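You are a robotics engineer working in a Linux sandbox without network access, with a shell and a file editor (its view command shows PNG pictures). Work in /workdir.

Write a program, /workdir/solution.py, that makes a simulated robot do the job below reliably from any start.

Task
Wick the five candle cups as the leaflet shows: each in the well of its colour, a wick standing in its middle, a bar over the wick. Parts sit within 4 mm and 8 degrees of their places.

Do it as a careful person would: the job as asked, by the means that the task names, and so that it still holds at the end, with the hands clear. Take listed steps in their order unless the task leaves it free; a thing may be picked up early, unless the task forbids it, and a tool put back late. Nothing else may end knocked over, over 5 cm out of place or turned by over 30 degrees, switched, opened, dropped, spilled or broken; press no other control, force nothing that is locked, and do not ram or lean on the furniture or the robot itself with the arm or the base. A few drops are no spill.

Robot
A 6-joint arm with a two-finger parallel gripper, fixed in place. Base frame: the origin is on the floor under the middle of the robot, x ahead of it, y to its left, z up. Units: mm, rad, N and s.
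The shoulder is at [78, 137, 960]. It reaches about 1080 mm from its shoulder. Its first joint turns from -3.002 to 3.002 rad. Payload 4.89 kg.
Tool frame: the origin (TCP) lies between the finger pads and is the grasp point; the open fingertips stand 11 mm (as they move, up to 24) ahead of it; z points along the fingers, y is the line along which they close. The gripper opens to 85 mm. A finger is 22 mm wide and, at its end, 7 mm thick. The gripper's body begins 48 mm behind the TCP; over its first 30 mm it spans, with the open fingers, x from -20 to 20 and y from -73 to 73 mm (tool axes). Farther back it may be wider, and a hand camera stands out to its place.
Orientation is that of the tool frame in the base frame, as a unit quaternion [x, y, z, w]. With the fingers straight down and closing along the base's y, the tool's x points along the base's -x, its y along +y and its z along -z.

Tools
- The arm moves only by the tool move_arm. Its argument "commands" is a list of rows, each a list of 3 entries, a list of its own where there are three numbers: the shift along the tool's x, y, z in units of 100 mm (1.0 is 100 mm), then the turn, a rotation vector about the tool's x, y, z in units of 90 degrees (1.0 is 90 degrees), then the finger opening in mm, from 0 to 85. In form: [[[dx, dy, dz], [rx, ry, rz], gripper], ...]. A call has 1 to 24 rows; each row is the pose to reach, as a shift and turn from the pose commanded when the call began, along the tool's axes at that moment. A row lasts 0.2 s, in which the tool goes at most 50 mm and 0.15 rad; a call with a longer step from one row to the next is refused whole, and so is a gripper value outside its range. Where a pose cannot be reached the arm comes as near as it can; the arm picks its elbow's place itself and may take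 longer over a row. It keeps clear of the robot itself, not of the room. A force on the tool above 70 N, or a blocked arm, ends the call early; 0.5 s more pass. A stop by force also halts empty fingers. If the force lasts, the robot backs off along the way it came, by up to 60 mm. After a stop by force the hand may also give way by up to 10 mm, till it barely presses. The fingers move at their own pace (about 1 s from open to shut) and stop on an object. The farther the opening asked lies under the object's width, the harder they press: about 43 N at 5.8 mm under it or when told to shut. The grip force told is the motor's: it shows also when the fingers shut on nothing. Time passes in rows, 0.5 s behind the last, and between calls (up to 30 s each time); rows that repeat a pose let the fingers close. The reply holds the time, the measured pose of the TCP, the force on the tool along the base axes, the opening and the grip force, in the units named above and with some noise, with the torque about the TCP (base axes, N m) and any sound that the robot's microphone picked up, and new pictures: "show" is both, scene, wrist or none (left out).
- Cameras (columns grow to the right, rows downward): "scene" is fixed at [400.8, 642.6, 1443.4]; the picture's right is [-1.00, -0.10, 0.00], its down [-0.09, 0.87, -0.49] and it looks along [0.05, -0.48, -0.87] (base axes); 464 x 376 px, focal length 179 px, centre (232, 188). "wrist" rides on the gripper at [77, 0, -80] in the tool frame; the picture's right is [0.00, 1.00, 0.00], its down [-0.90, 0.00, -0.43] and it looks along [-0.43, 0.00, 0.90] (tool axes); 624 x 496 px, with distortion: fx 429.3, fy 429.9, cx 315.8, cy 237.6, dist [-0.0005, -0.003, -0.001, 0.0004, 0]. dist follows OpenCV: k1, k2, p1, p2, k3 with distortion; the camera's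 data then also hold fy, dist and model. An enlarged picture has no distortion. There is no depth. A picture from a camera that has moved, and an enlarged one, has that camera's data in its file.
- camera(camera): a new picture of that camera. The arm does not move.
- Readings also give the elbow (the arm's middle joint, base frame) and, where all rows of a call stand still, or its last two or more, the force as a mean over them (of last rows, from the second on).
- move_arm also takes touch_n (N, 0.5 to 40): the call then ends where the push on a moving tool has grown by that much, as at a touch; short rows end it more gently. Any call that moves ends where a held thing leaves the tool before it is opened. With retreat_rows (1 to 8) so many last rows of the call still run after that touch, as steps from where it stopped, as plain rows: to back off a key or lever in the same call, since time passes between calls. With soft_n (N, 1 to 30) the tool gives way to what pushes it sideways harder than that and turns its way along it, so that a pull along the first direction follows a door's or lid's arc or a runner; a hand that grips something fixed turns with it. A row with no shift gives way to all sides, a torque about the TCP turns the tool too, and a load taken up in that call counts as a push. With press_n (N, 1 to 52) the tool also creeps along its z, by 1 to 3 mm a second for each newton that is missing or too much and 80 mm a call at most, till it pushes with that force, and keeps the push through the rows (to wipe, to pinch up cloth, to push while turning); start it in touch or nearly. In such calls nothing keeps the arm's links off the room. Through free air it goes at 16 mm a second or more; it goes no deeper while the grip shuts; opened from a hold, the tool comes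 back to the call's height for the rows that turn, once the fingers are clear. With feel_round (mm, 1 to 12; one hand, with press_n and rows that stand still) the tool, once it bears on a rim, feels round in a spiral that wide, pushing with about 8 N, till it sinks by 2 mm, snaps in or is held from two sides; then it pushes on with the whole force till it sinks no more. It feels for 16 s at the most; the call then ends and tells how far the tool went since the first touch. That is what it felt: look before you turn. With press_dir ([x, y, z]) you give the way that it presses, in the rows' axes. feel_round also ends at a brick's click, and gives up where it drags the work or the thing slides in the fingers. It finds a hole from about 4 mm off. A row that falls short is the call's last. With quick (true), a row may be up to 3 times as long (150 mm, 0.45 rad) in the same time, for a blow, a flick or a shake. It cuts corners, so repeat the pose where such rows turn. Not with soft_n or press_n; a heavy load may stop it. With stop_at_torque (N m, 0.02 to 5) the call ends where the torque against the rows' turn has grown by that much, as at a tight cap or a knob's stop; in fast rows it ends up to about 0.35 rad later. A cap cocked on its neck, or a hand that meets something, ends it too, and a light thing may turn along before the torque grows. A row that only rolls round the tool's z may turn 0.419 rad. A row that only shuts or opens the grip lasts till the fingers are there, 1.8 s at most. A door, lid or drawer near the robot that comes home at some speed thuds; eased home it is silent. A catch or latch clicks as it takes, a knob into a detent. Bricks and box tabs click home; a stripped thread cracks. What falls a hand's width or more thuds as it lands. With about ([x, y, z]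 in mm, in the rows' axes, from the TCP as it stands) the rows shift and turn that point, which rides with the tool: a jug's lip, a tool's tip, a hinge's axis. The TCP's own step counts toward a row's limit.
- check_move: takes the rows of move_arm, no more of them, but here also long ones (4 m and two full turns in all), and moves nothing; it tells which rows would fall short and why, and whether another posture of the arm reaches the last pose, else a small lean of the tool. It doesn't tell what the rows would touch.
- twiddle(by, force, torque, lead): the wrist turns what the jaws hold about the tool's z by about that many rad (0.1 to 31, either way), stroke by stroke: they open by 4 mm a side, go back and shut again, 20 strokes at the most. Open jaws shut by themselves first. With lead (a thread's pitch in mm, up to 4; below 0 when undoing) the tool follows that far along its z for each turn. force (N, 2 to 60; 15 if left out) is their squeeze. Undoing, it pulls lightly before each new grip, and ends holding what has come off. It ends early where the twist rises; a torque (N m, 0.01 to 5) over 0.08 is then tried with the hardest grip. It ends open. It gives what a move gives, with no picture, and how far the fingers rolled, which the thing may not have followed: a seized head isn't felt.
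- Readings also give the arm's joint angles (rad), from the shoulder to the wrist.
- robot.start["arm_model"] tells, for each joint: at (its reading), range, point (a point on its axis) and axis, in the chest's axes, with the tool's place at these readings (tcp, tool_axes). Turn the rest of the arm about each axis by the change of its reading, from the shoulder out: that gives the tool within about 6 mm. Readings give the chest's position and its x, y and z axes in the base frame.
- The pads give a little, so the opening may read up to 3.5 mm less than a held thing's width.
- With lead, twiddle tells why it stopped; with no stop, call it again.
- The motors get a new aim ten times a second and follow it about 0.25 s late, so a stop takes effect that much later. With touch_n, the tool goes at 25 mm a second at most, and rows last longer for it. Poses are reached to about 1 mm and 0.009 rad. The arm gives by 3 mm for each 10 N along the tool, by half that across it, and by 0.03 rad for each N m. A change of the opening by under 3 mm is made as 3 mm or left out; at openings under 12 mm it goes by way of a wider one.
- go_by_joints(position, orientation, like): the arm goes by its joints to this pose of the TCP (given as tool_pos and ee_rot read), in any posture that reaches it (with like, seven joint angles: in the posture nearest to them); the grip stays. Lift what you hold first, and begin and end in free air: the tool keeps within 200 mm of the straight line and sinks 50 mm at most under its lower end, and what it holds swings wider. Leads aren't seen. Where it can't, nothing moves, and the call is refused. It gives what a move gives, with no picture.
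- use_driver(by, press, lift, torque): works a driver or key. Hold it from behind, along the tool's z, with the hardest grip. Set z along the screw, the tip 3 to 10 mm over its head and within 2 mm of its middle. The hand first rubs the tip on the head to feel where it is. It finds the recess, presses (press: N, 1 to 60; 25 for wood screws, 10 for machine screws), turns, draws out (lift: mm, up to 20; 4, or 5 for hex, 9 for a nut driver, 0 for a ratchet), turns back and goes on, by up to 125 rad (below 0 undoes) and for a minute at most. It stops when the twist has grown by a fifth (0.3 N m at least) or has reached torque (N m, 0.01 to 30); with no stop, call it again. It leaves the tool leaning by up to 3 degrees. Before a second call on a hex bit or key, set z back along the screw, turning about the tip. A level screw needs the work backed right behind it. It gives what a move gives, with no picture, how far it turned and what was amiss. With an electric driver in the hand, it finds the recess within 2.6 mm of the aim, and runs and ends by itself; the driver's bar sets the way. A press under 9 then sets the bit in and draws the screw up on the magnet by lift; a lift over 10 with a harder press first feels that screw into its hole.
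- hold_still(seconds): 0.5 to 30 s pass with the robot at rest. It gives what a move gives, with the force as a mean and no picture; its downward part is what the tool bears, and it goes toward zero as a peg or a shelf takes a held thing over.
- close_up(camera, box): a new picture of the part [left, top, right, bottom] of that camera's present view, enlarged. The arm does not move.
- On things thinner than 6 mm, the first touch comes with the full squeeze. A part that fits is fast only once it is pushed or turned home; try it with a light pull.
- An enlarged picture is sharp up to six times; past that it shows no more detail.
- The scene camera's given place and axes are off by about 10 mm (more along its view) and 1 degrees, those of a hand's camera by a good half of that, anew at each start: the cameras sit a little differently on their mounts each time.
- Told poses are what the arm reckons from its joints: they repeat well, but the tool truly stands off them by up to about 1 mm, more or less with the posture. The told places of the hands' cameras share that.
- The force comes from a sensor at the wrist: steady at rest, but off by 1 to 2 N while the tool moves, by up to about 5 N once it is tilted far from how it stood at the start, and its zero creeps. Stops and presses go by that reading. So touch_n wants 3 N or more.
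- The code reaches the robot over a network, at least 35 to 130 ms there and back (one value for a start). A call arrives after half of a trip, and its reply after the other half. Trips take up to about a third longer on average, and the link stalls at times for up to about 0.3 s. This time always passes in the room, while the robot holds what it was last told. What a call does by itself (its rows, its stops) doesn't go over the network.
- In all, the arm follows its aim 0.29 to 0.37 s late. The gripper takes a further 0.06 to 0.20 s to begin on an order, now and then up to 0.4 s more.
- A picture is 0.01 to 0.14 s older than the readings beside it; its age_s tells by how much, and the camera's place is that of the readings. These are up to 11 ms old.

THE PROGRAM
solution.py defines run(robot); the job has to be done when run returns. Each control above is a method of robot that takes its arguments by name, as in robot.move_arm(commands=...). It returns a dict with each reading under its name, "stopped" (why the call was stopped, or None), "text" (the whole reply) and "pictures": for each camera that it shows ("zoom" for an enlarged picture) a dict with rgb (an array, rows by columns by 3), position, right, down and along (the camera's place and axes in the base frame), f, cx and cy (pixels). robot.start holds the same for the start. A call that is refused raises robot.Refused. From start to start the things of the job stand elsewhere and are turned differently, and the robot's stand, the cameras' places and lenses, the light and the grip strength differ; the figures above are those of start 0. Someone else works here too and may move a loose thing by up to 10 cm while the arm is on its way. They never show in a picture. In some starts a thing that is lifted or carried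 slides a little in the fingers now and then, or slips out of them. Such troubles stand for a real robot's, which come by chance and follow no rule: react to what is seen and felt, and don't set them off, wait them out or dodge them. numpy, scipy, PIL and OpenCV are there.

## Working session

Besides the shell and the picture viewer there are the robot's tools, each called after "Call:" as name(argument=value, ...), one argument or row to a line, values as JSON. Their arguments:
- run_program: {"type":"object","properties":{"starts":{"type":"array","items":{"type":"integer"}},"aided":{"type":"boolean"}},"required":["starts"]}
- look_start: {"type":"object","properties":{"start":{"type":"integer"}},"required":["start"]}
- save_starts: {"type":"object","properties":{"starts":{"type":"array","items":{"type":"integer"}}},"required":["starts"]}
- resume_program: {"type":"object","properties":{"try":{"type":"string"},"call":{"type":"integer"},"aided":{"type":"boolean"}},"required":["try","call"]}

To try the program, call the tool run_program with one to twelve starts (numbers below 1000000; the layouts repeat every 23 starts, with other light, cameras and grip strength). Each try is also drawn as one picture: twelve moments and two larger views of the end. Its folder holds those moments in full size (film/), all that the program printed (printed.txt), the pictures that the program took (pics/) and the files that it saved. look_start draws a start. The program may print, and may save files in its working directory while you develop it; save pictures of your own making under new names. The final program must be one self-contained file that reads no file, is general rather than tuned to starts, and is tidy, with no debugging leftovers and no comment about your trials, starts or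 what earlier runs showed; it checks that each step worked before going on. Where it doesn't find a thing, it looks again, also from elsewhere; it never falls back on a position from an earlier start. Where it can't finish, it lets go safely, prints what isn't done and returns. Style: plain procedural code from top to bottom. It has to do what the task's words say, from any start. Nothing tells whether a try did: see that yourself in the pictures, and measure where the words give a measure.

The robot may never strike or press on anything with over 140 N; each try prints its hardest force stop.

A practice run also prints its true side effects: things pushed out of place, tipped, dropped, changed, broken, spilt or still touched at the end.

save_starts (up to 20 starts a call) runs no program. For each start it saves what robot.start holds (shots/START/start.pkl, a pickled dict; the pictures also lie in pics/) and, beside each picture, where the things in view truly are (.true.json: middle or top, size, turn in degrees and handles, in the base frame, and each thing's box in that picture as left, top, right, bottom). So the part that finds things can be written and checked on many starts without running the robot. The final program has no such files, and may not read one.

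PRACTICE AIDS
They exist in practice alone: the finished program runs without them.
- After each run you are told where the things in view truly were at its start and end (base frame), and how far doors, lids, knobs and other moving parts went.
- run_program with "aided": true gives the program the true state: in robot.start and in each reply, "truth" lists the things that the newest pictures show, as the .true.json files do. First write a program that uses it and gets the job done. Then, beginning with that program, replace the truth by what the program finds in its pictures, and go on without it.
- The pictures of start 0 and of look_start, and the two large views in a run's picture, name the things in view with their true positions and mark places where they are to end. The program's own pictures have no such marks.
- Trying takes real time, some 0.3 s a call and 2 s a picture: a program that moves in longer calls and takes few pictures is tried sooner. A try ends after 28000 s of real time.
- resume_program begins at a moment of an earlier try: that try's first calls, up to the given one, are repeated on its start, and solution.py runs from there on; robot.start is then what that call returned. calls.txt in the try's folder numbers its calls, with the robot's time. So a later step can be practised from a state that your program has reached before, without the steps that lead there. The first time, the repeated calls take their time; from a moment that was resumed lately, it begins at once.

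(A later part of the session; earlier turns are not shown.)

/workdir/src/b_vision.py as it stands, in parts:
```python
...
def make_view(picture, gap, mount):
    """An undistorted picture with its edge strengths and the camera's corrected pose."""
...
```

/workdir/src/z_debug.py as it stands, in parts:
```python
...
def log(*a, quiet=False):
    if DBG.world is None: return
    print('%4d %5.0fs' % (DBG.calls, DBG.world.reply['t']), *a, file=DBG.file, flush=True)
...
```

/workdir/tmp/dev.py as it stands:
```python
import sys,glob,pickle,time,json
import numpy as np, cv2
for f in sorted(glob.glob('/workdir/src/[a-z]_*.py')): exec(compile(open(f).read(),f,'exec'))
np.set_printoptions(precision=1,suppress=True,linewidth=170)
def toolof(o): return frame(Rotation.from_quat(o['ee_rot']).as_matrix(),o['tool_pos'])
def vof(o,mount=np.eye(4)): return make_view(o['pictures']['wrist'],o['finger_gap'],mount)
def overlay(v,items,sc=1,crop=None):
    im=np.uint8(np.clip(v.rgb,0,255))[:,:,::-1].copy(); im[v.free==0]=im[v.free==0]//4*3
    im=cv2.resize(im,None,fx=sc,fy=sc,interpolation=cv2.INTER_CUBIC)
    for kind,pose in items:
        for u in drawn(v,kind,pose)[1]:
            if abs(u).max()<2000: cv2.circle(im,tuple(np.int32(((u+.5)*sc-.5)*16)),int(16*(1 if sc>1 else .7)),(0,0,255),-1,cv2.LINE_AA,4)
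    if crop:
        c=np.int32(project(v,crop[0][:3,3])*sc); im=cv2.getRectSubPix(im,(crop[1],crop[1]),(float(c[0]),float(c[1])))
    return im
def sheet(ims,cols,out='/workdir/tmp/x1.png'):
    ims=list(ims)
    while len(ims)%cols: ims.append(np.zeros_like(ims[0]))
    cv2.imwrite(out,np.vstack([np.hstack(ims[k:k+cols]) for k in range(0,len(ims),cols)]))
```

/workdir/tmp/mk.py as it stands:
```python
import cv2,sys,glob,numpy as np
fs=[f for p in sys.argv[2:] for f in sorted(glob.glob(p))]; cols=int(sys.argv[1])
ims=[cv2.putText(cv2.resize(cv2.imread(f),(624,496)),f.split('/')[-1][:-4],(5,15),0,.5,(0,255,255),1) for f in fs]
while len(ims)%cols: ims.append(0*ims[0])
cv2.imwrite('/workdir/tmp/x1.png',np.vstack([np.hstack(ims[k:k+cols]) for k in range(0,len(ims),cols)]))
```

```bash
cd /workdir; grep -v ' stock \|parts:' runs/010_start2/log.txt | cut -c1-175 | tail -n 80; nproc; free -g
```

```text
 110   298s     target cup mark 0.68 d [ 0.9 -1.1 -0. ] rot [0. 0. 0.] vs truth [ 0.7  0.2 -0.4] tilt 0/0
 110   298s     target wick mark 0.92 d [ 0.2 -0.  -0.3] rot [-0.1  0.   0. ] vs truth [ 0.8  0.8 -0.4] tilt 0/0
 112   302s   put missed 0.5 off [-0.5 -0.3] force [-0.5, 0.0, 1.1] stopped in row 3: the force on the tool 
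 114   305s     left bar mark 0.74 d [ 0.5 -1.   0.1] rot [-2.5 -0.3  0.3] vs truth [ 0.3  1.2 -0.8] tilt 3/0
 114   305s pick bar [458.3 611.1 762.2] tilt 4 -> well 1 cost 2 grip 16/34 lean 4
 116   312s     pick bar mark 0.72 d [ 0.4 -0.3  0.1] rot [-3.4  0.2  0.7] vs truth [ 0.7  0.8 -0.7] tilt 2/0
 118   315s   grip missed -0.5 gap 16.1 force 24 None
 119   321s     hold bar mark 0.74 d [0.1 0.1 0.1] rot [-1.4  0.2 -0.2] vs truth [ 0.1  0.8 -0.6] tilt 1/1
 119   321s     target cup mark 0.62 d [0.4 0.7 0. ] rot [ 0.  0. -0.] vs truth [ 0.2  1.4 -0.4] tilt 0/0
 119   321s     target wick mark 0.00 d [ 0.  -0.1 -0.5] rot [-0.4 -0.3  0. ] vs truth [ 0.5  0.6 -0.4] tilt 0/0
 119   321s TROUBLE [151.  730.9 895. ] the place for the bar isn't as it was
 124   333s     hold bar mark 0.71 d [-0.   0.1 -0.2] rot [-0.  -0.1 -0. ] vs truth [ 1.   1.3 -0.3] tilt 0/0
 124   333s     target cup mark 0.64 d [0.9 0.6 0. ] rot [0. 0. 0.] vs truth [ 0.8  1.2 -0.4] tilt 0/0
 124   333s     target wick mark 0.92 d [ 0.4  1.4 -0.1] rot [ 2.1 -0.5 -0. ] vs truth [0.9 2.1 0. ] tilt 2/0
 126   337s   put missed 0.8 off [0.1 0.2] force [-1.2, -0.9, 1.1] stopped in row 3: the force on the tool 
 128   340s     left bar mark 0.80 d [1.2 0.6 0.1] rot [-1.3 -0.3 -0.2] vs truth [-0.   0.3 -0.8] tilt 1/0
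 128   340s pick bar [558.4 611.6 762.1] tilt 4 -> well 2 cost 3 grip 16/34 lean 4
 130   347s     pick bar mark 0.66 d [ 0.5 -0.3  0.1] rot [-3.3  0.   0.4] vs truth [ 0.9  0.3 -0.7] tilt 2/0
 132   350s   grip missed -0.2 gap 16.1 force 24 None
 133   356s     hold bar mark 0.72 d [0.1 0.1 0.1] rot [-1.8 -0.2  0.1] vs truth [ 0.8  0.9 -0.8] tilt 2/2
 133   356s     target cup mark 0.62 d [ 0.4  0.3 -0. ] rot [ 0. -0.  0.] vs truth [ 0.2  0.3 -0.4] tilt 0/0
 133   356s     target wick mark 0.00 d [-0.7  3.7 -1. ] rot [-3. -1.  0.] vs truth [-0.8  4.2  0. ] tilt 3/0
 133   356s TROUBLE [222.7 730.7 893.2] the place for the bar isn't as it was
 139   376s     hold bar mark 0.79 d [-0.1  0.  -0. ] rot [-0.1  0.2 -0.2] vs truth [ 0.   0.9 -0.5] tilt 0/0
 139   376s     target cup mark 0.66 d [ 0.3  0.1 -0. ] rot [-0.  0.  0.] vs truth [ 0.1  0.2 -0.4] tilt 0/0
 139   376s     target wick mark 0.46 d [ 2.8  0.7 -1. ] rot [-2.4  0.4  0.1] vs truth [2.7 1.2 0. ] tilt 2/0
 141   380s   put missed 0.5 off [0.6 0.5] force [-1.0, -0.5, 0.7] stopped in row 3: the force on the tool 
 143   383s     left bar mark 0.86 d [0.5 0.3 0.1] rot [0.3 0.  0.1] vs truth [ 0.3  0.4 -0.8] tilt 0/0
 143   383s TROUBLE [206.4 731.6 893.7] no way to hold a bar
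 147   401s pick bar [539.8 742.5 753.8] tilt 1 -> well 3 cost 8 grip 16/34 lean 1
 148   408s     pick bar mark 0.82 d [-0.6 -0.4  0.1] rot [6.1 0.  0.1] vs truth [-0.8  0.1 -1.1] tilt 5/0
 148   408s pick bar [539.2 742.1 753.9] tilt 5 -> well 3 cost 26 grip 16/34 lean 25
 149   412s     pick bar mark 0.94 d [ 0.5 -0.1 -0. ] rot [-1.7 -0.1 -0.3] vs truth [-0.4 -0.1 -1.2] tilt 3/0
 151   416s   grip missed 0.3 gap 16.1 force 37 None
 153   426s     hold bar mark 0.97 d [-0.1 -0.   0.7] rot [-0.1  0.3  0.5] vs truth [ 0.1  0.6 -1.3] tilt 1/1
 153   426s     target cup mark 0.55 d [-0.3  1.  -0. ] rot [ 0.  0. -0.] vs truth [ 0.5  1.4 -0.4] tilt 0/0
 153   426s     target wick mark 0.98 d [ 1.5  1.6 -2.5] rot [-0.5  3.1 -0. ] vs truth [1.6 1.5 0. ] tilt 3/0
 155   430s   put missed 0.5 off [0.6 0. ] force [-1.6, -1.3, -0.1] stopped in row 3: the force on the tool 
 157   433s     left bar mark 0.91 d [-0.   1.   0.1] rot [ 1.7 -2.2 -0.1] vs truth [-0.2  0.4 -0.8] tilt 3/0
 157   433s pick bar [469.1 761.2 751.7] tilt 4 -> well 4 cost 3 grip 16/34 lean 10
 159   441s     pick bar mark 0.80 d [0.7 0.7 0. ] rot [-2.4  0.6  0. ] vs truth [ 0.8  1.  -0.2] tilt 6/6
 161   445s   grip missed 0.1 gap 16.1 force 36 None
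 162   448s     hold bar mark 0.72 d [-0.  -0.3  0.4] rot [ 1.4 -0.1  0.3] vs truth [-0.   0.7 -0.5] tilt 2/2
 162   448s     target cup mark 0.70 d [-0.3  0.3  0. ] rot [ 0. -0. -0.] vs truth [ 0.5  0.1 -0.4] tilt 0/0
 162   448s     target wick mark 0.79 d [ 0.6 -1.2 -0.6] rot [-2.3 -0.6 -0.1] vs truth [ 0.6 -1.3  0. ] tilt 2/0
 164   452s   put missed 0.5 off [ 0.4 -0. ] force [-0.7, -0.3, 0.8] stopped in row 3: the force on the tool 
 166   455s     left bar mark 0.84 d [-0.2  0.2  0. ] rot [-1.3 -0.3 -0.7] vs truth [ 0.6  1.1 -0.9] tilt 1/0
 170   466s pick wick [279.3 731.2 814.1] tilt 0 -> well 0 cost 0 grip 3/21 lean 0
 171   473s     pick wick mark 0.34 d [-5.9 -5.3  0.1] rot [ 0.4  3.2 -0. ] vs truth [-6.6 -6.1  5.2] tilt 3/0
 171   473s TROUBLE [279.3 731.7 894.2] a wick isn't where it was
 175   482s pick wick [279.5 731.2 814.1] tilt 0 -> well 0 cost 0 grip 3/21 lean 0
 176   488s     pick wick mark 0.41 d [-0.7  2.3 -0. ] rot [-2.7  1.8  0. ] vs truth [-1.3  1.4  5.1] tilt 3/0
 176   488s TROUBLE [279.4 731.7 893.9] a wick isn't where it was
 180   497s pick wick [278.9 731.4 814.1] tilt 0 -> well 0 cost 0 grip 3/21 lean 0
 181   502s     pick wick mark 0.36 d [-5.8 -3.1  0.1] rot [-1.2  4.  -0. ] vs truth [-6.8 -3.6  5.2] tilt 4/0
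 181   502s TROUBLE [279.  731.1 893.7] a wick isn't where it was
 185   512s pick wick [279.3 731.3 814.1] tilt 0 -> well 0 cost 0 grip 3/21 lean 0
 186   518s     pick wick mark 0.23 d [-4.  -3.4  0. ] rot [0. 0. 0.] vs truth [-4.7 -4.1  5.1] tilt 0/0
 186   518s TROUBLE [278.9 731.  893.1] a wick isn't where it was
 190   527s pick wick [279.2 731.2 814.1] tilt 0 -> well 0 cost 0 grip 3/21 lean 0
 191   533s     pick wick mark 0.38 d [-6.2 -4.   0.2] rot [ 0.9  4.  -0. ] vs truth [-7.  -4.8  5.2] tilt 4/0
 191   533s TROUBLE [279.1 731.3 893.8] a wick isn't where it was
 195   542s pick wick [279.1 731.  814.1] tilt 0 -> well 0 cost 0 grip 3/21 lean 0
 196   548s     pick wick mark 0.37 d [-6.2 -4.4  0.2] rot [0.2 4.1 0. ] vs truth [-7.1 -5.4  5.2] tilt 4/0
 196   548s TROUBLE [279.3 731.8 893.5] a wick isn't where it was
 227   639s pick wick [190.2 717.5 810. ] tilt 34 -> well 0 cost 12 grip 3/21 lean 19
 228   651s     pick wick mark 0.25 d [-2.4 -3.8 -0. ] rot [-0.4  0.9 -0.2] vs truth [-20.2 -17.3   1. ] tilt 36/0
 228   651s TROUBLE [168.9 723.9 884.1] a wick isn't where it was
 245   702s pick wick [ 67.5 727.8 811.9] tilt 2 -> well 0 cost 1 grip 3/21 lean 2
 246   714s     pick wick mark 0.86 d [-2.   0.7  2.2] rot [-1.2 -2.2 -0. ] vs truth [ 1.5 -0.5  5.1] tilt 0/0
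 246   714s pick wick [ 65.5 728.5 814.1] tilt 0 -> well 0 cost 1 grip 3/21 lean 0
 247   716s     pick wick mark 0.74 d [ 0.6 -1.4  0. ] rot [ 0.  0. -0.] vs truth [ 2.1 -2.   5.1] tilt 0/0
 249   720s   grip missed 0.4 gap 3.1 force 32 None
 250   722s     hold wick mark 0.46 d [  0.4  -0.9 -12.7] rot [  0.9 -16.    0.1] vs truth [ 1.4 -2.  -7.3] tilt 8/8
 251   725s     hold wick mark 0.30 d [-17.2  46.5   3.5] rot [ -0.  -42.    0.6] vs truth [-14.7  42.3  -2.5] tilt 34/24
 252   727s TROUBLE [ 52.4 757.1 931.2] the wick isn't in the hand
 256   737s pick wick [137.7 732.5 805.6] tilt 2 -> well 0 cost 8 grip 3/21 lean 2
 257   744s     pick wick mark 0.00 d [-2.5  0.2  0. ] rot [ 0.1 -0.6  0. ] vs truth [-0.8  1.6 -3.4] tilt 2/0
 257   744s TROUBLE [141.  733.9 886.9] a wick isn't where it was
 261   751s CAP
2
               total        used        free      shared  buff/cache   available
Mem:               3           0           3           0           0           3
Swap:              0           0           0
```

```bash
cd /workdir; grep -n '' runs/010_start14/log.txt | sed -n '/ 196   536s/,/ 201 /p' | cut -c1-330; ls runs/010_start14 | tail -n 120 | tr '\n' ' '; grep -c TROUBLE runs/010_start*/log.txt; grep TROUBLE runs/010_start{1,4,12,20}/log.txt | cut -c1-200
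```

```text
189: 196   536s     left bar mark 0.85 d [-2.2 -0.3  0.2] rot [0.4 0.3 0.2] vs truth [ 0.  -0.9 -0.3] tilt 0/0
190: 200   547s stock cup [-37.8 691.2 789.5] -> [-37.7 690.8 790.3] tilt 0.6 mark 0.64
191: 200   547s stock cup [ 34.2 692.4 790.2] -> [ 34.2 692.1 790.4] tilt 0.8 mark 0.74
192: 200   547s stock cup [107.1 691.8 790.1] -> [107.1 692.1 790.5] tilt 1.2 mark 0.67
193: 200   547s stock cup [178.6 692.4 790.3] -> [178.6 692.3 790.6] tilt 1.0 mark 0.75
194: 200   547s stock cup [250.5 691.7 790.1] -> [250.6 691.9 790.3] tilt 1.1 mark 0.80
195: 200   547s stock wick [ 33.5 691.7 809. ] -> [ 31.2 695.8 808. ] tilt 1.0 mark 0.52
196: 200   547s stock wick [107.4 691.8 809.4] -> [107.6 691.8 809.7] tilt 0.4 mark 0.62
197: 200   547s stock wick [178.6 692.7 814.5] -> [178.4 692.5 814.5] tilt 0.0 mark 0.57
198: 200   547s stock wick [250.4 692.3 809.6] -> [250.4 692.  810.5] tilt 2.1 mark 0.74
199: 200   547s stock bar [-38.1 691.2 819.6] -> [-37.8 691.  819.9] tilt 1.1 mark 0.78
200: 200   547s stock bar [ 34.3 692.  819.6] -> [ 34.3 691.8 819.8] tilt 0.3 mark 0.70
201: 200   547s stock bar [106.8 692.1 819.8] -> [106.8 692.1 819.9] tilt 0.2 mark 0.77
202: 200   547s stock bar [178.7 693.  819.9] -> [178.7 693.  820. ] tilt 0.4 mark 0.71
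203: 200   547s stock bar [248.  691.1 819.7] -> [248.8 690.8 820.2] tilt 0.5 mark 0.75
204: 200   547s parts: c0(-37,690,790 t0 0.64) c1(34,692,790 t0 0.74) c2(107,692,790 t1 0.67) c3(178,692,790 t1 0.75) c4(250,691,790 t1 0.80) w(31,695,807 t0 0.52) w(107,691,809 t0 0.62) w(178,692,814 t0 0.57) w(250,692,810 t2 0.74) b(-37,691,819 t1 0.78) b(34,691,819 t0 0.70) b(106,692,819 t0 0.77) b(178,692,819 t0 0.71) b(248,
205: 200   547s pick wick [178.4 692.5 814.5] tilt 0 -> well None cost 0 grip 3/21 lean 0
206: 201   556s     pick wick mark 0.57 d [-0. -2.  0.] rot [0.  0.  0.1] vs truth [ 0.4 -2.6  5.5] tilt 0/0
d0129_pick_bar.pkl d0130_pick_bar.jpg d0130_pick_bar.pkl d0133_hold_bar.jpg d0133_hold_bar.pkl d0133_target_cup.jpg d0133_target_cup.pkl d0133_target_wick.jpg d0133_target_wick.pkl d0137_left_bar.jpg d0137_left_bar.pkl d0139_pick_bar.jpg d0139_pick_bar.pkl d0143_hold_bar.jpg d0143_hold_bar.pkl d0148_stock.jpg d0149_pick_bar.jpg d0149_pick_bar.pkl d0152_hold_bar.jpg d0152_hold_bar.pkl d0152_target_cup.jpg d0152_target_cup.pkl d0152_target_wick.jpg d0152_target_wick.pkl d0156_left_bar.jpg d0156_left_bar.pkl d0157_pick_bar.jpg d0157_pick_bar.pkl d0161_hold_bar.jpg d0161_hold_bar.pkl d0161_target_cup.jpg d0161_target_cup.pkl d0161_target_wick.jpg d0161_target_wick.pkl d0165_left_bar.jpg d0165_left_bar.pkl d0167_pick_bar.jpg d0167_pick_bar.pkl d0170_hold_bar.jpg d0170_hold_bar.pkl d0170_target_cup.jpg d0170_target_cup.pkl d0170_target_wick.jpg d0170_target_wick.pkl d0174_left_bar.jpg d0174_left_bar.pkl d0187_stock.jpg d0188_pick_bar.jpg d0188_pick_bar.pkl d0192_hold_bar.jpg d0192_hold_bar.pkl d0192_target_cup.jpg d0192_target_cup.pkl d0192_target_wick.jpg d0192_target_wick.pkl d0196_left_bar.jpg d0196_left_bar.pkl d0200_stock.jpg d0201_pick_wick.jpg d0201_pick_wick.pkl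 d0204_hold_wick.jpg d0204_hold_wick.pkl d0205_hold_wick.jpg d0205_hold_wick.pkl d0211_stock.jpg d0212_pick_wick.jpg d0212_pick_wick.pkl d0216_stock.jpg d0217_pick_wick.jpg d0217_pick_wick.pkl d0220_hold_wick.jpg d0220_hold_wick.pkl d0221_hold_wick.jpg d0221_hold_wick.pkl d0222_hold_wick.jpg d0222_hold_wick.pkl d0223_hold_wick.jpg d0223_hold_wick.pkl d0224_hold_wick.jpg d0224_hold_wick.pkl d0224_target_cup.jpg d0224_target_cup.pkl d0229_left_wick.jpg d0229_left_wick.pkl d0230_pick_wick.jpg d0230_pick_wick.pkl d0231_pick_wick.jpg d0231_pick_wick.pkl d0234_hold_wick.jpg d0234_hold_wick.pkl d0239_stock.jpg d0244_stock.jpg d0249_stock.jpg d0250_hold_wick.jpg d0250_hold_wick.pkl d0251_hold_wick.jpg d0251_hold_wick.pkl d0257_stock.jpg d0258_pick_wick.jpg d0258_pick_wick.pkl film film.png log.txt pics printed.txt s0012.pkl s0079.pkl s0097.pkl s0115.pkl s0128.pkl s0148.pkl s0187.pkl s0200.pkl s0211.pkl s0216.pkl s0239.pkl s0244.pkl s0249.pkl s0257.pkl solution.py runs/010_start1/log.txt:4
runs/010_start12/log.txt:1
runs/010_start14/log.txt:9
runs/010_start2/log.txt:13
runs/010_start20/log.txt:1
runs/010_start4/log.txt:5
runs/010_start1/log.txt:  48   145s TROUBLE [225.8 559.2 912.8] stopped in row 5: the held thing left the tool; the commanded pose is now the measured one
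runs/010_start1/log.txt: 159   398s TROUBLE [394.7 553.1 800.8] a bar isn't where it was
runs/010_start1/log.txt: 184   467s TROUBLE [155.3 711.1 886.2] a wick isn't where it was
runs/010_start1/log.txt: 197   506s TROUBLE [155.1 711.7 886.4] a wick isn't where it was
runs/010_start4/log.txt: 124   337s TROUBLE [ 25.7 681.9 894.9] the place for the bar isn't as it was
runs/010_start4/log.txt: 166   427s TROUBLE [ 26.6 681.3 894.1] the place for the bar isn't as it was
runs/010_start4/log.txt: 171   439s TROUBLE [ 27.3 681.1 893.8] the place for the bar isn't as it was
runs/010_start4/log.txt: 213   520s TROUBLE [272.8 681.5 893.4] the place for the bar isn't as it was
runs/010_start4/log.txt: 235   579s TROUBLE [315.6 681.5 894.8] the place for the bar isn't as it was
runs/010_start12/log.txt: 130   342s TROUBLE [168.6 691.7 893.6] the place for the bar isn't as it was
runs/010_start20/log.txt: 186   492s TROUBLE [781.1 670.9 814.6] a bar isn't where it was
```

View /workdir/runs/010_start14/d0200_stock.jpg

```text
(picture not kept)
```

```bash
cd /workdir; cat > tmp/raw.py <<'E'
import sys; exec(open('/workdir/tmp/dev.py').read())
def load(f):
    d=pickle.load(open(f,'rb')); k=d['view']
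    pic=dict(k['pic']); pic['rgb']=cv2.imdecode(k['rgb'],1)
    v=make_view(pic,k['gap'],k['mount']); v.free=cv2.imdecode(k['free'],0); v.screens=k['screens']
    d['view']=v; return d
if __name__=='__main__' and len(sys.argv)>2 and sys.argv[1].isdigit():
    fs=[f for p in sys.argv[2:] for f in sorted(glob.glob(p))]
    ims=[]
    for f in fs:
        d=load(f); im=np.uint8(np.clip(d['view'].rgb,0,255))[:,:,::-1].copy()
        ims.append(cv2.putText(im,f[5:-4],(5,15),0,.5,(0,255,255),1))
    sheet(ims,int(sys.argv[1]))
E
python tmp/raw.py 3 'runs/010_start14/d0137_left_bar.pkl' 'runs/010_start14/d0165_left_bar.pkl' 'runs/010_start14/d0196_left_bar.pkl' runs/010_start2/d0119_target_wick.pkl runs/010_start2/d0133_target_wick.pkl runs/010_start2/d0124_target_wick.pkl runs/010_start14/d0133_target_wick.pkl runs/010_start14/d0161_target_wick.pkl runs/010_start14/d0143_hold_bar.pkl
```

```text
(no output)
```

View /workdir/tmp/x1.png

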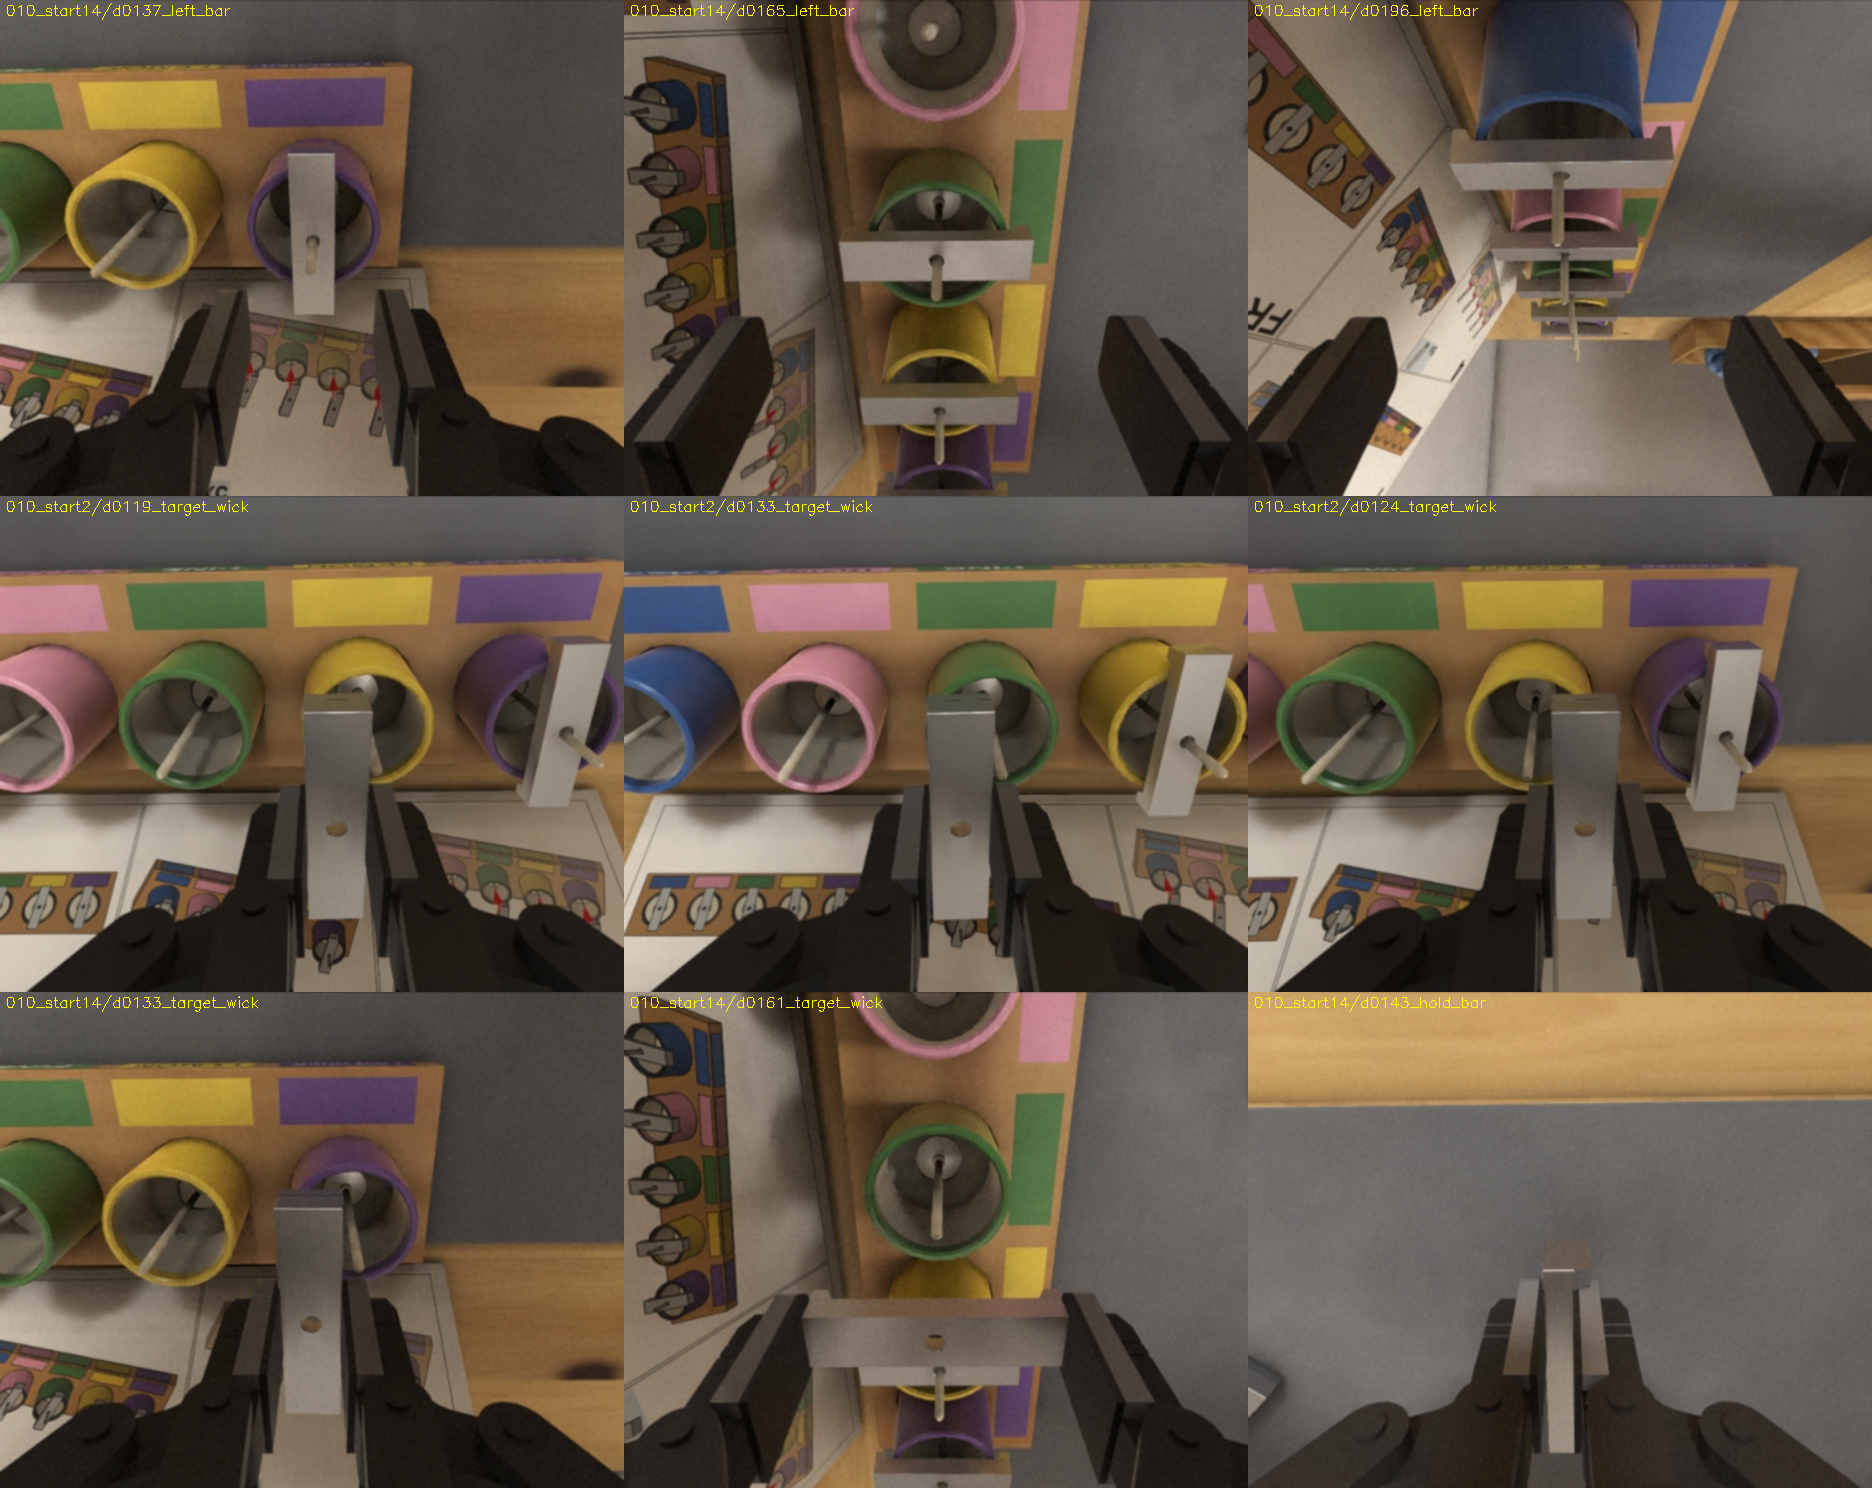

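```bash
cd /workdir; grep -v ' stock \|parts:' runs/010_start1/log.txt | cut -c1-165 | sed -n '/^  4[3-9] /,/^  5[6-9] /p' | head -14; echo; grep -v ' stock \|parts:' runs/010_start1/log.txt | cut -c1-165 | grep -B3 -A4 "a bar isn't"; grep -v ' stock \|parts:' runs/010_start20/log.txt | cut -c1-165 | grep -B3 -A4 "a bar isn't"; python - <<'E'
import re,glob,numpy as np
for f in sorted(glob.glob('/workdir/runs/010*/log.txt')):
    for l in open(f):
        m=re.search(r'(hold|pick) (\w+) mark ([\d.]+) d \[(.*?)\] rot \[(.*?)\]',l)
        if m:
            d=np.array(m[4].split(),float); r=np.array(m[5].split(),float)
            if (np.linalg.norm(d)>2.5 or (m[1]=='hold' and np.linalg.norm(r)>3.5)) and int(l.split()[0])<170: print(f[14:26],l[:150].rstrip())
E
cat runs/010_start14/calls.txt | sed -n '70,76p' | cut -c1-300
```

```text
  44   136s     left cup mark 0.79 d [-0.6 -0.3  0.1] rot [-0.2  0.2 -0. ] vs truth [ 0.2  1.3 -0.1] tilt 0/0
  44   136s pick cup [221.5 556.3 776.8] tilt 0 -> well 0 cost 0 grip 52/70 lean 0
  45   139s     pick cup mark 0.68 d [ 0.  -0.5  0. ] rot [ 0.  0. -0.] vs truth [0.5 0.8 0.8] tilt 0/0
  47   144s   grip missed 0.1 gap 51.1 force 25 None
  48   144s STOP stopped in row 5: the held thing left the tool; the commanded pose is now the measured one [225.6, 558.5, 912.7] 44.5
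  48   145s TROUBLE [225.8 559.2 912.8] stopped in row 5: the held thing left the tool; the commanded pose is now the measured one
  53   156s pick cup [221.8 556.8 776.8] tilt 0 -> well 0 cost 0 grip 52/70 lean 0
  54   160s     pick cup mark 0.69 d [-0.4 -0.7  0. ] rot [0. 0. 0.] vs truth [0.4 1.  0.8] tilt 0/0
  56   164s   grip missed 0.6 gap 50.3 force 25 None

 152   381s     hold bar mark 0.74 d [-0.7 -1.2  1. ] rot [-0.2  0.5 -0.1] vs truth [-0.4  0.3  0.3] tilt 1/0
 158   394s pick bar [396.8 551.6 754.3] tilt 1 -> well 1 cost 0 grip 16/34 lean 1
 159   398s     pick bar mark 0.05 d [4.  0.4 0. ] rot [-7.2 -0.2  0.4] vs truth [  4.8 -54.   -0.6] tilt 9/0
 159   398s TROUBLE [394.7 553.1 800.8] a bar isn't where it was
 163   407s pick bar [396.7 607.1 754.5] tilt 0 -> well 1 cost 0 grip 16/34 lean 0
 164   418s     pick bar mark 0.76 d [-0.4 -0.4 -0. ] rot [-1.2  0.5 -0.1] vs truth [ 0.4  0.7 -0.5] tilt 1/0
 166   422s   grip missed 0.5 gap 16.0 force 34 None
 167   424s     hold bar mark 0.66 d [ 0.1  0.2 -0.3] rot [ 0.2 -0.2 -0.2] vs truth [ 0.3  1.6 -0.7] tilt 0/1
 181   476s     left wick mark 0.88 d [0.7 0.6 0. ] rot [ 0.9 -0.3  0.1] vs truth [ 0.4 -0.   0. ] tilt 1/0
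 185   486s pick bar [795.5 682.6 760.2] tilt 8 -> well 3 cost 50 grip 16/25 lean 29
 186   492s     pick bar mark 0.17 d [-2.5  0.6  0. ] rot [10.5 -1.3 -1.1] vs truth [ 16.  -25.8   5.3] tilt 16/0
 186   492s TROUBLE [781.1 670.9 814.6] a bar isn't where it was
 190   501s pick bar [777.9 708.8 754.8] tilt 1 -> well 3 cost 39 grip 66/84 lean 36
 192   517s     pick bar mark 0.93 d [-0.3 -0.  -0. ] rot [ 0.6  0.2 -0.4] vs truth [ 0.6 -0.2 -0.2] tilt 1/0
 194   521s   grip missed -0.2 gap 66.0 force 23 None
 197   533s     hold bar mark 0.94 d [-0.2  0.  -1.1] rot [-0.4 -1.   0.1] vs truth [-0.3 -0.7 -1. ] tilt 1/1
010_start1/l  159   398s     pick bar mark 0.05 d [4.  0.4 0. ] rot [-7.2 -0.2  0.4] vs truth [  4.8 -54.   -0.6] tilt 9/0
010_start14/  143   376s     hold bar mark 0.00 d [-0.2  5.4  0.9] rot [  0.3  -0.6 -11.4] vs truth [1.  5.7 1.3] tilt 90/90
010_start14/  161   428s     hold bar mark 0.80 d [-1.1  0.1 -2.9] rot [-0.9 -0.1 -0.1] vs truth [ 0.4 -0.  -1.1] tilt 1/0
010_start20/   94   264s     hold wick mark 0.49 d [ 6.9 11.5 -8.7] rot [ 0.5 35.6 -0.2] vs truth [ 6.3 10.5 -9. ] tilt 36/4
010_start4/l  124   337s     hold bar mark 0.61 d [ 0.  -0.6  1.4] rot [-2.3  3.3 -0.1] vs truth [-0.2 -1.3  1. ] tilt 4/4
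010_start4/l  140   380s     hold bar mark 0.68 d [-0.1  0.1  0.5] rot [3.6 1.1 0.2] vs truth [-0.4 -0.3 -0.6] tilt 4/4
70 198.1 s move_arm
71 201.9 s move_arm
72 203.9 s move_arm
73 205.5 s move_arm
74 207.2 s move_arm
75 208.6 s move_arm
76 209.5 s move_arm
```

```bash
cd /workdir; grep -v ' stock \|parts:' runs/010_start20/log.txt | cut -c1-165 | grep -B4 -A8 "^  94 "; grep -h 'hold ' runs/010*/log.txt | awk '{print $4, $6}' | sort | awk '{a[$1]=a[$1]" "$2} END{for(k in a) print k, a[k]}'; python tmp/mk.py 3 'runs/010_start20/d009[0-9]_hold*.jpg' 'runs/010_start12/d00[4-9]*_hold_wick.jpg' ; ls runs/010_start12/*hold_wick.jpg
```

```text
  88   240s     left wick mark 0.88 d [0.9 1.8 0.5] rot [ 2.8 -0.7  0.1] vs truth [0.6 1.1 0.5] tilt 3/0
  88   240s pick wick [572.9 377.3 746. ] tilt 95 -> well None cost 56 grip 3/21 lean 50
  90   251s     pick wick mark 0.81 d [-0.6  0.3 -0.1] rot [-0.1 -3.5  0. ] vs truth [ 0.3 -0.4 -0. ] tilt 92/96
  92   254s   grip missed 0.3 gap 3.2 force 26 None
  94   264s     hold wick mark 0.49 d [ 6.9 11.5 -8.7] rot [ 0.5 35.6 -0.2] vs truth [ 6.3 10.5 -9. ] tilt 36/4
  96   271s     hold wick mark 0.65 d [ 0.2 -0.1 -0. ] rot [ 0.1  0.  -0. ] vs truth [ -1.2  -0.4 -15.2] tilt 96/64
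 102   283s pick wick [504.6 499.8 755.8] tilt 94 -> well None cost 55 grip 3/21 lean 49
 104   291s     pick wick mark 0.79 d [ 1.7  0.2 -0. ] rot [-0.5  2.7  0. ] vs truth [ 1.3 -1.   0.8] tilt 97/96
 106   295s   grip missed 0.1 gap 3.2 force 26 None
 108   303s     hold wick mark 0.65 d [ 1.   1.8 -0.9] rot [ 0.  -1.7  0. ] vs truth [0.6 0.2 0.6] tilt 2/1
 114   317s pick wick [495.3 498.5 789.5] tilt 0 -> well 4 cost 1 grip 3/21 lean 0
 115   320s     pick wick mark 0.84 d [-0.3  0.6  0. ] rot [ 0.  0. -0.] vs truth [ 0.1 -0.9  0.5] tilt 0/0
 117   324s   grip missed -0.4 gap 3.2 force 24 None
wick  0.30 0.46 0.49 0.49 0.60 0.60 0.63 0.63 0.64 0.65 0.65 0.66 0.67 0.67 0.67 0.68 0.77 0.78 0.78 0.79 0.79 0.79 0.79 0.80 0.80 0.80 0.80 0.81 0.81 0.81 0.81 0.82 0.82 0.82 0.83 0.84 0.85 0.85 0.86 0.86 0.86 0.88 0.88 0.89 0.89 0.89 0.89 0.92
cup  0.60 0.62 0.64 0.64 0.65 0.66 0.66 0.67 0.67 0.68 0.69 0.69 0.70 0.70 0.71 0.71 0.72 0.72 0.72 0.72 0.72 0.73 0.74 0.74 0.74 0.75 0.75 0.76 0.76 0.82
[206.4  893.7]
bar  0.00 0.60 0.61 0.61 0.61 0.62 0.62 0.63 0.63 0.64 0.64 0.64 0.65 0.65 0.65 0.66 0.66 0.66 0.66 0.67 0.67 0.67 0.67 0.67 0.67 0.67 0.67 0.68 0.69 0.69 0.69 0.69 0.69 0.69 0.70 0.71 0.71 0.71 0.72 0.72 0.72 0.72 0.73 0.73 0.74 0.74 0.74 0.74 0.75 0.75 0.75 0.77 0.79 0.80 0.80 0.81 0.94 0.97
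runs/010_start12/d0056_hold_wick.jpg
runs/010_start12/d0065_hold_wick.jpg
runs/010_start12/d0074_hold_wick.jpg
runs/010_start12/d0083_hold_wick.jpg
runs/010_start12/d0094_hold_wick.jpg
runs/010_start12/d0104_hold_wick.jpg
```

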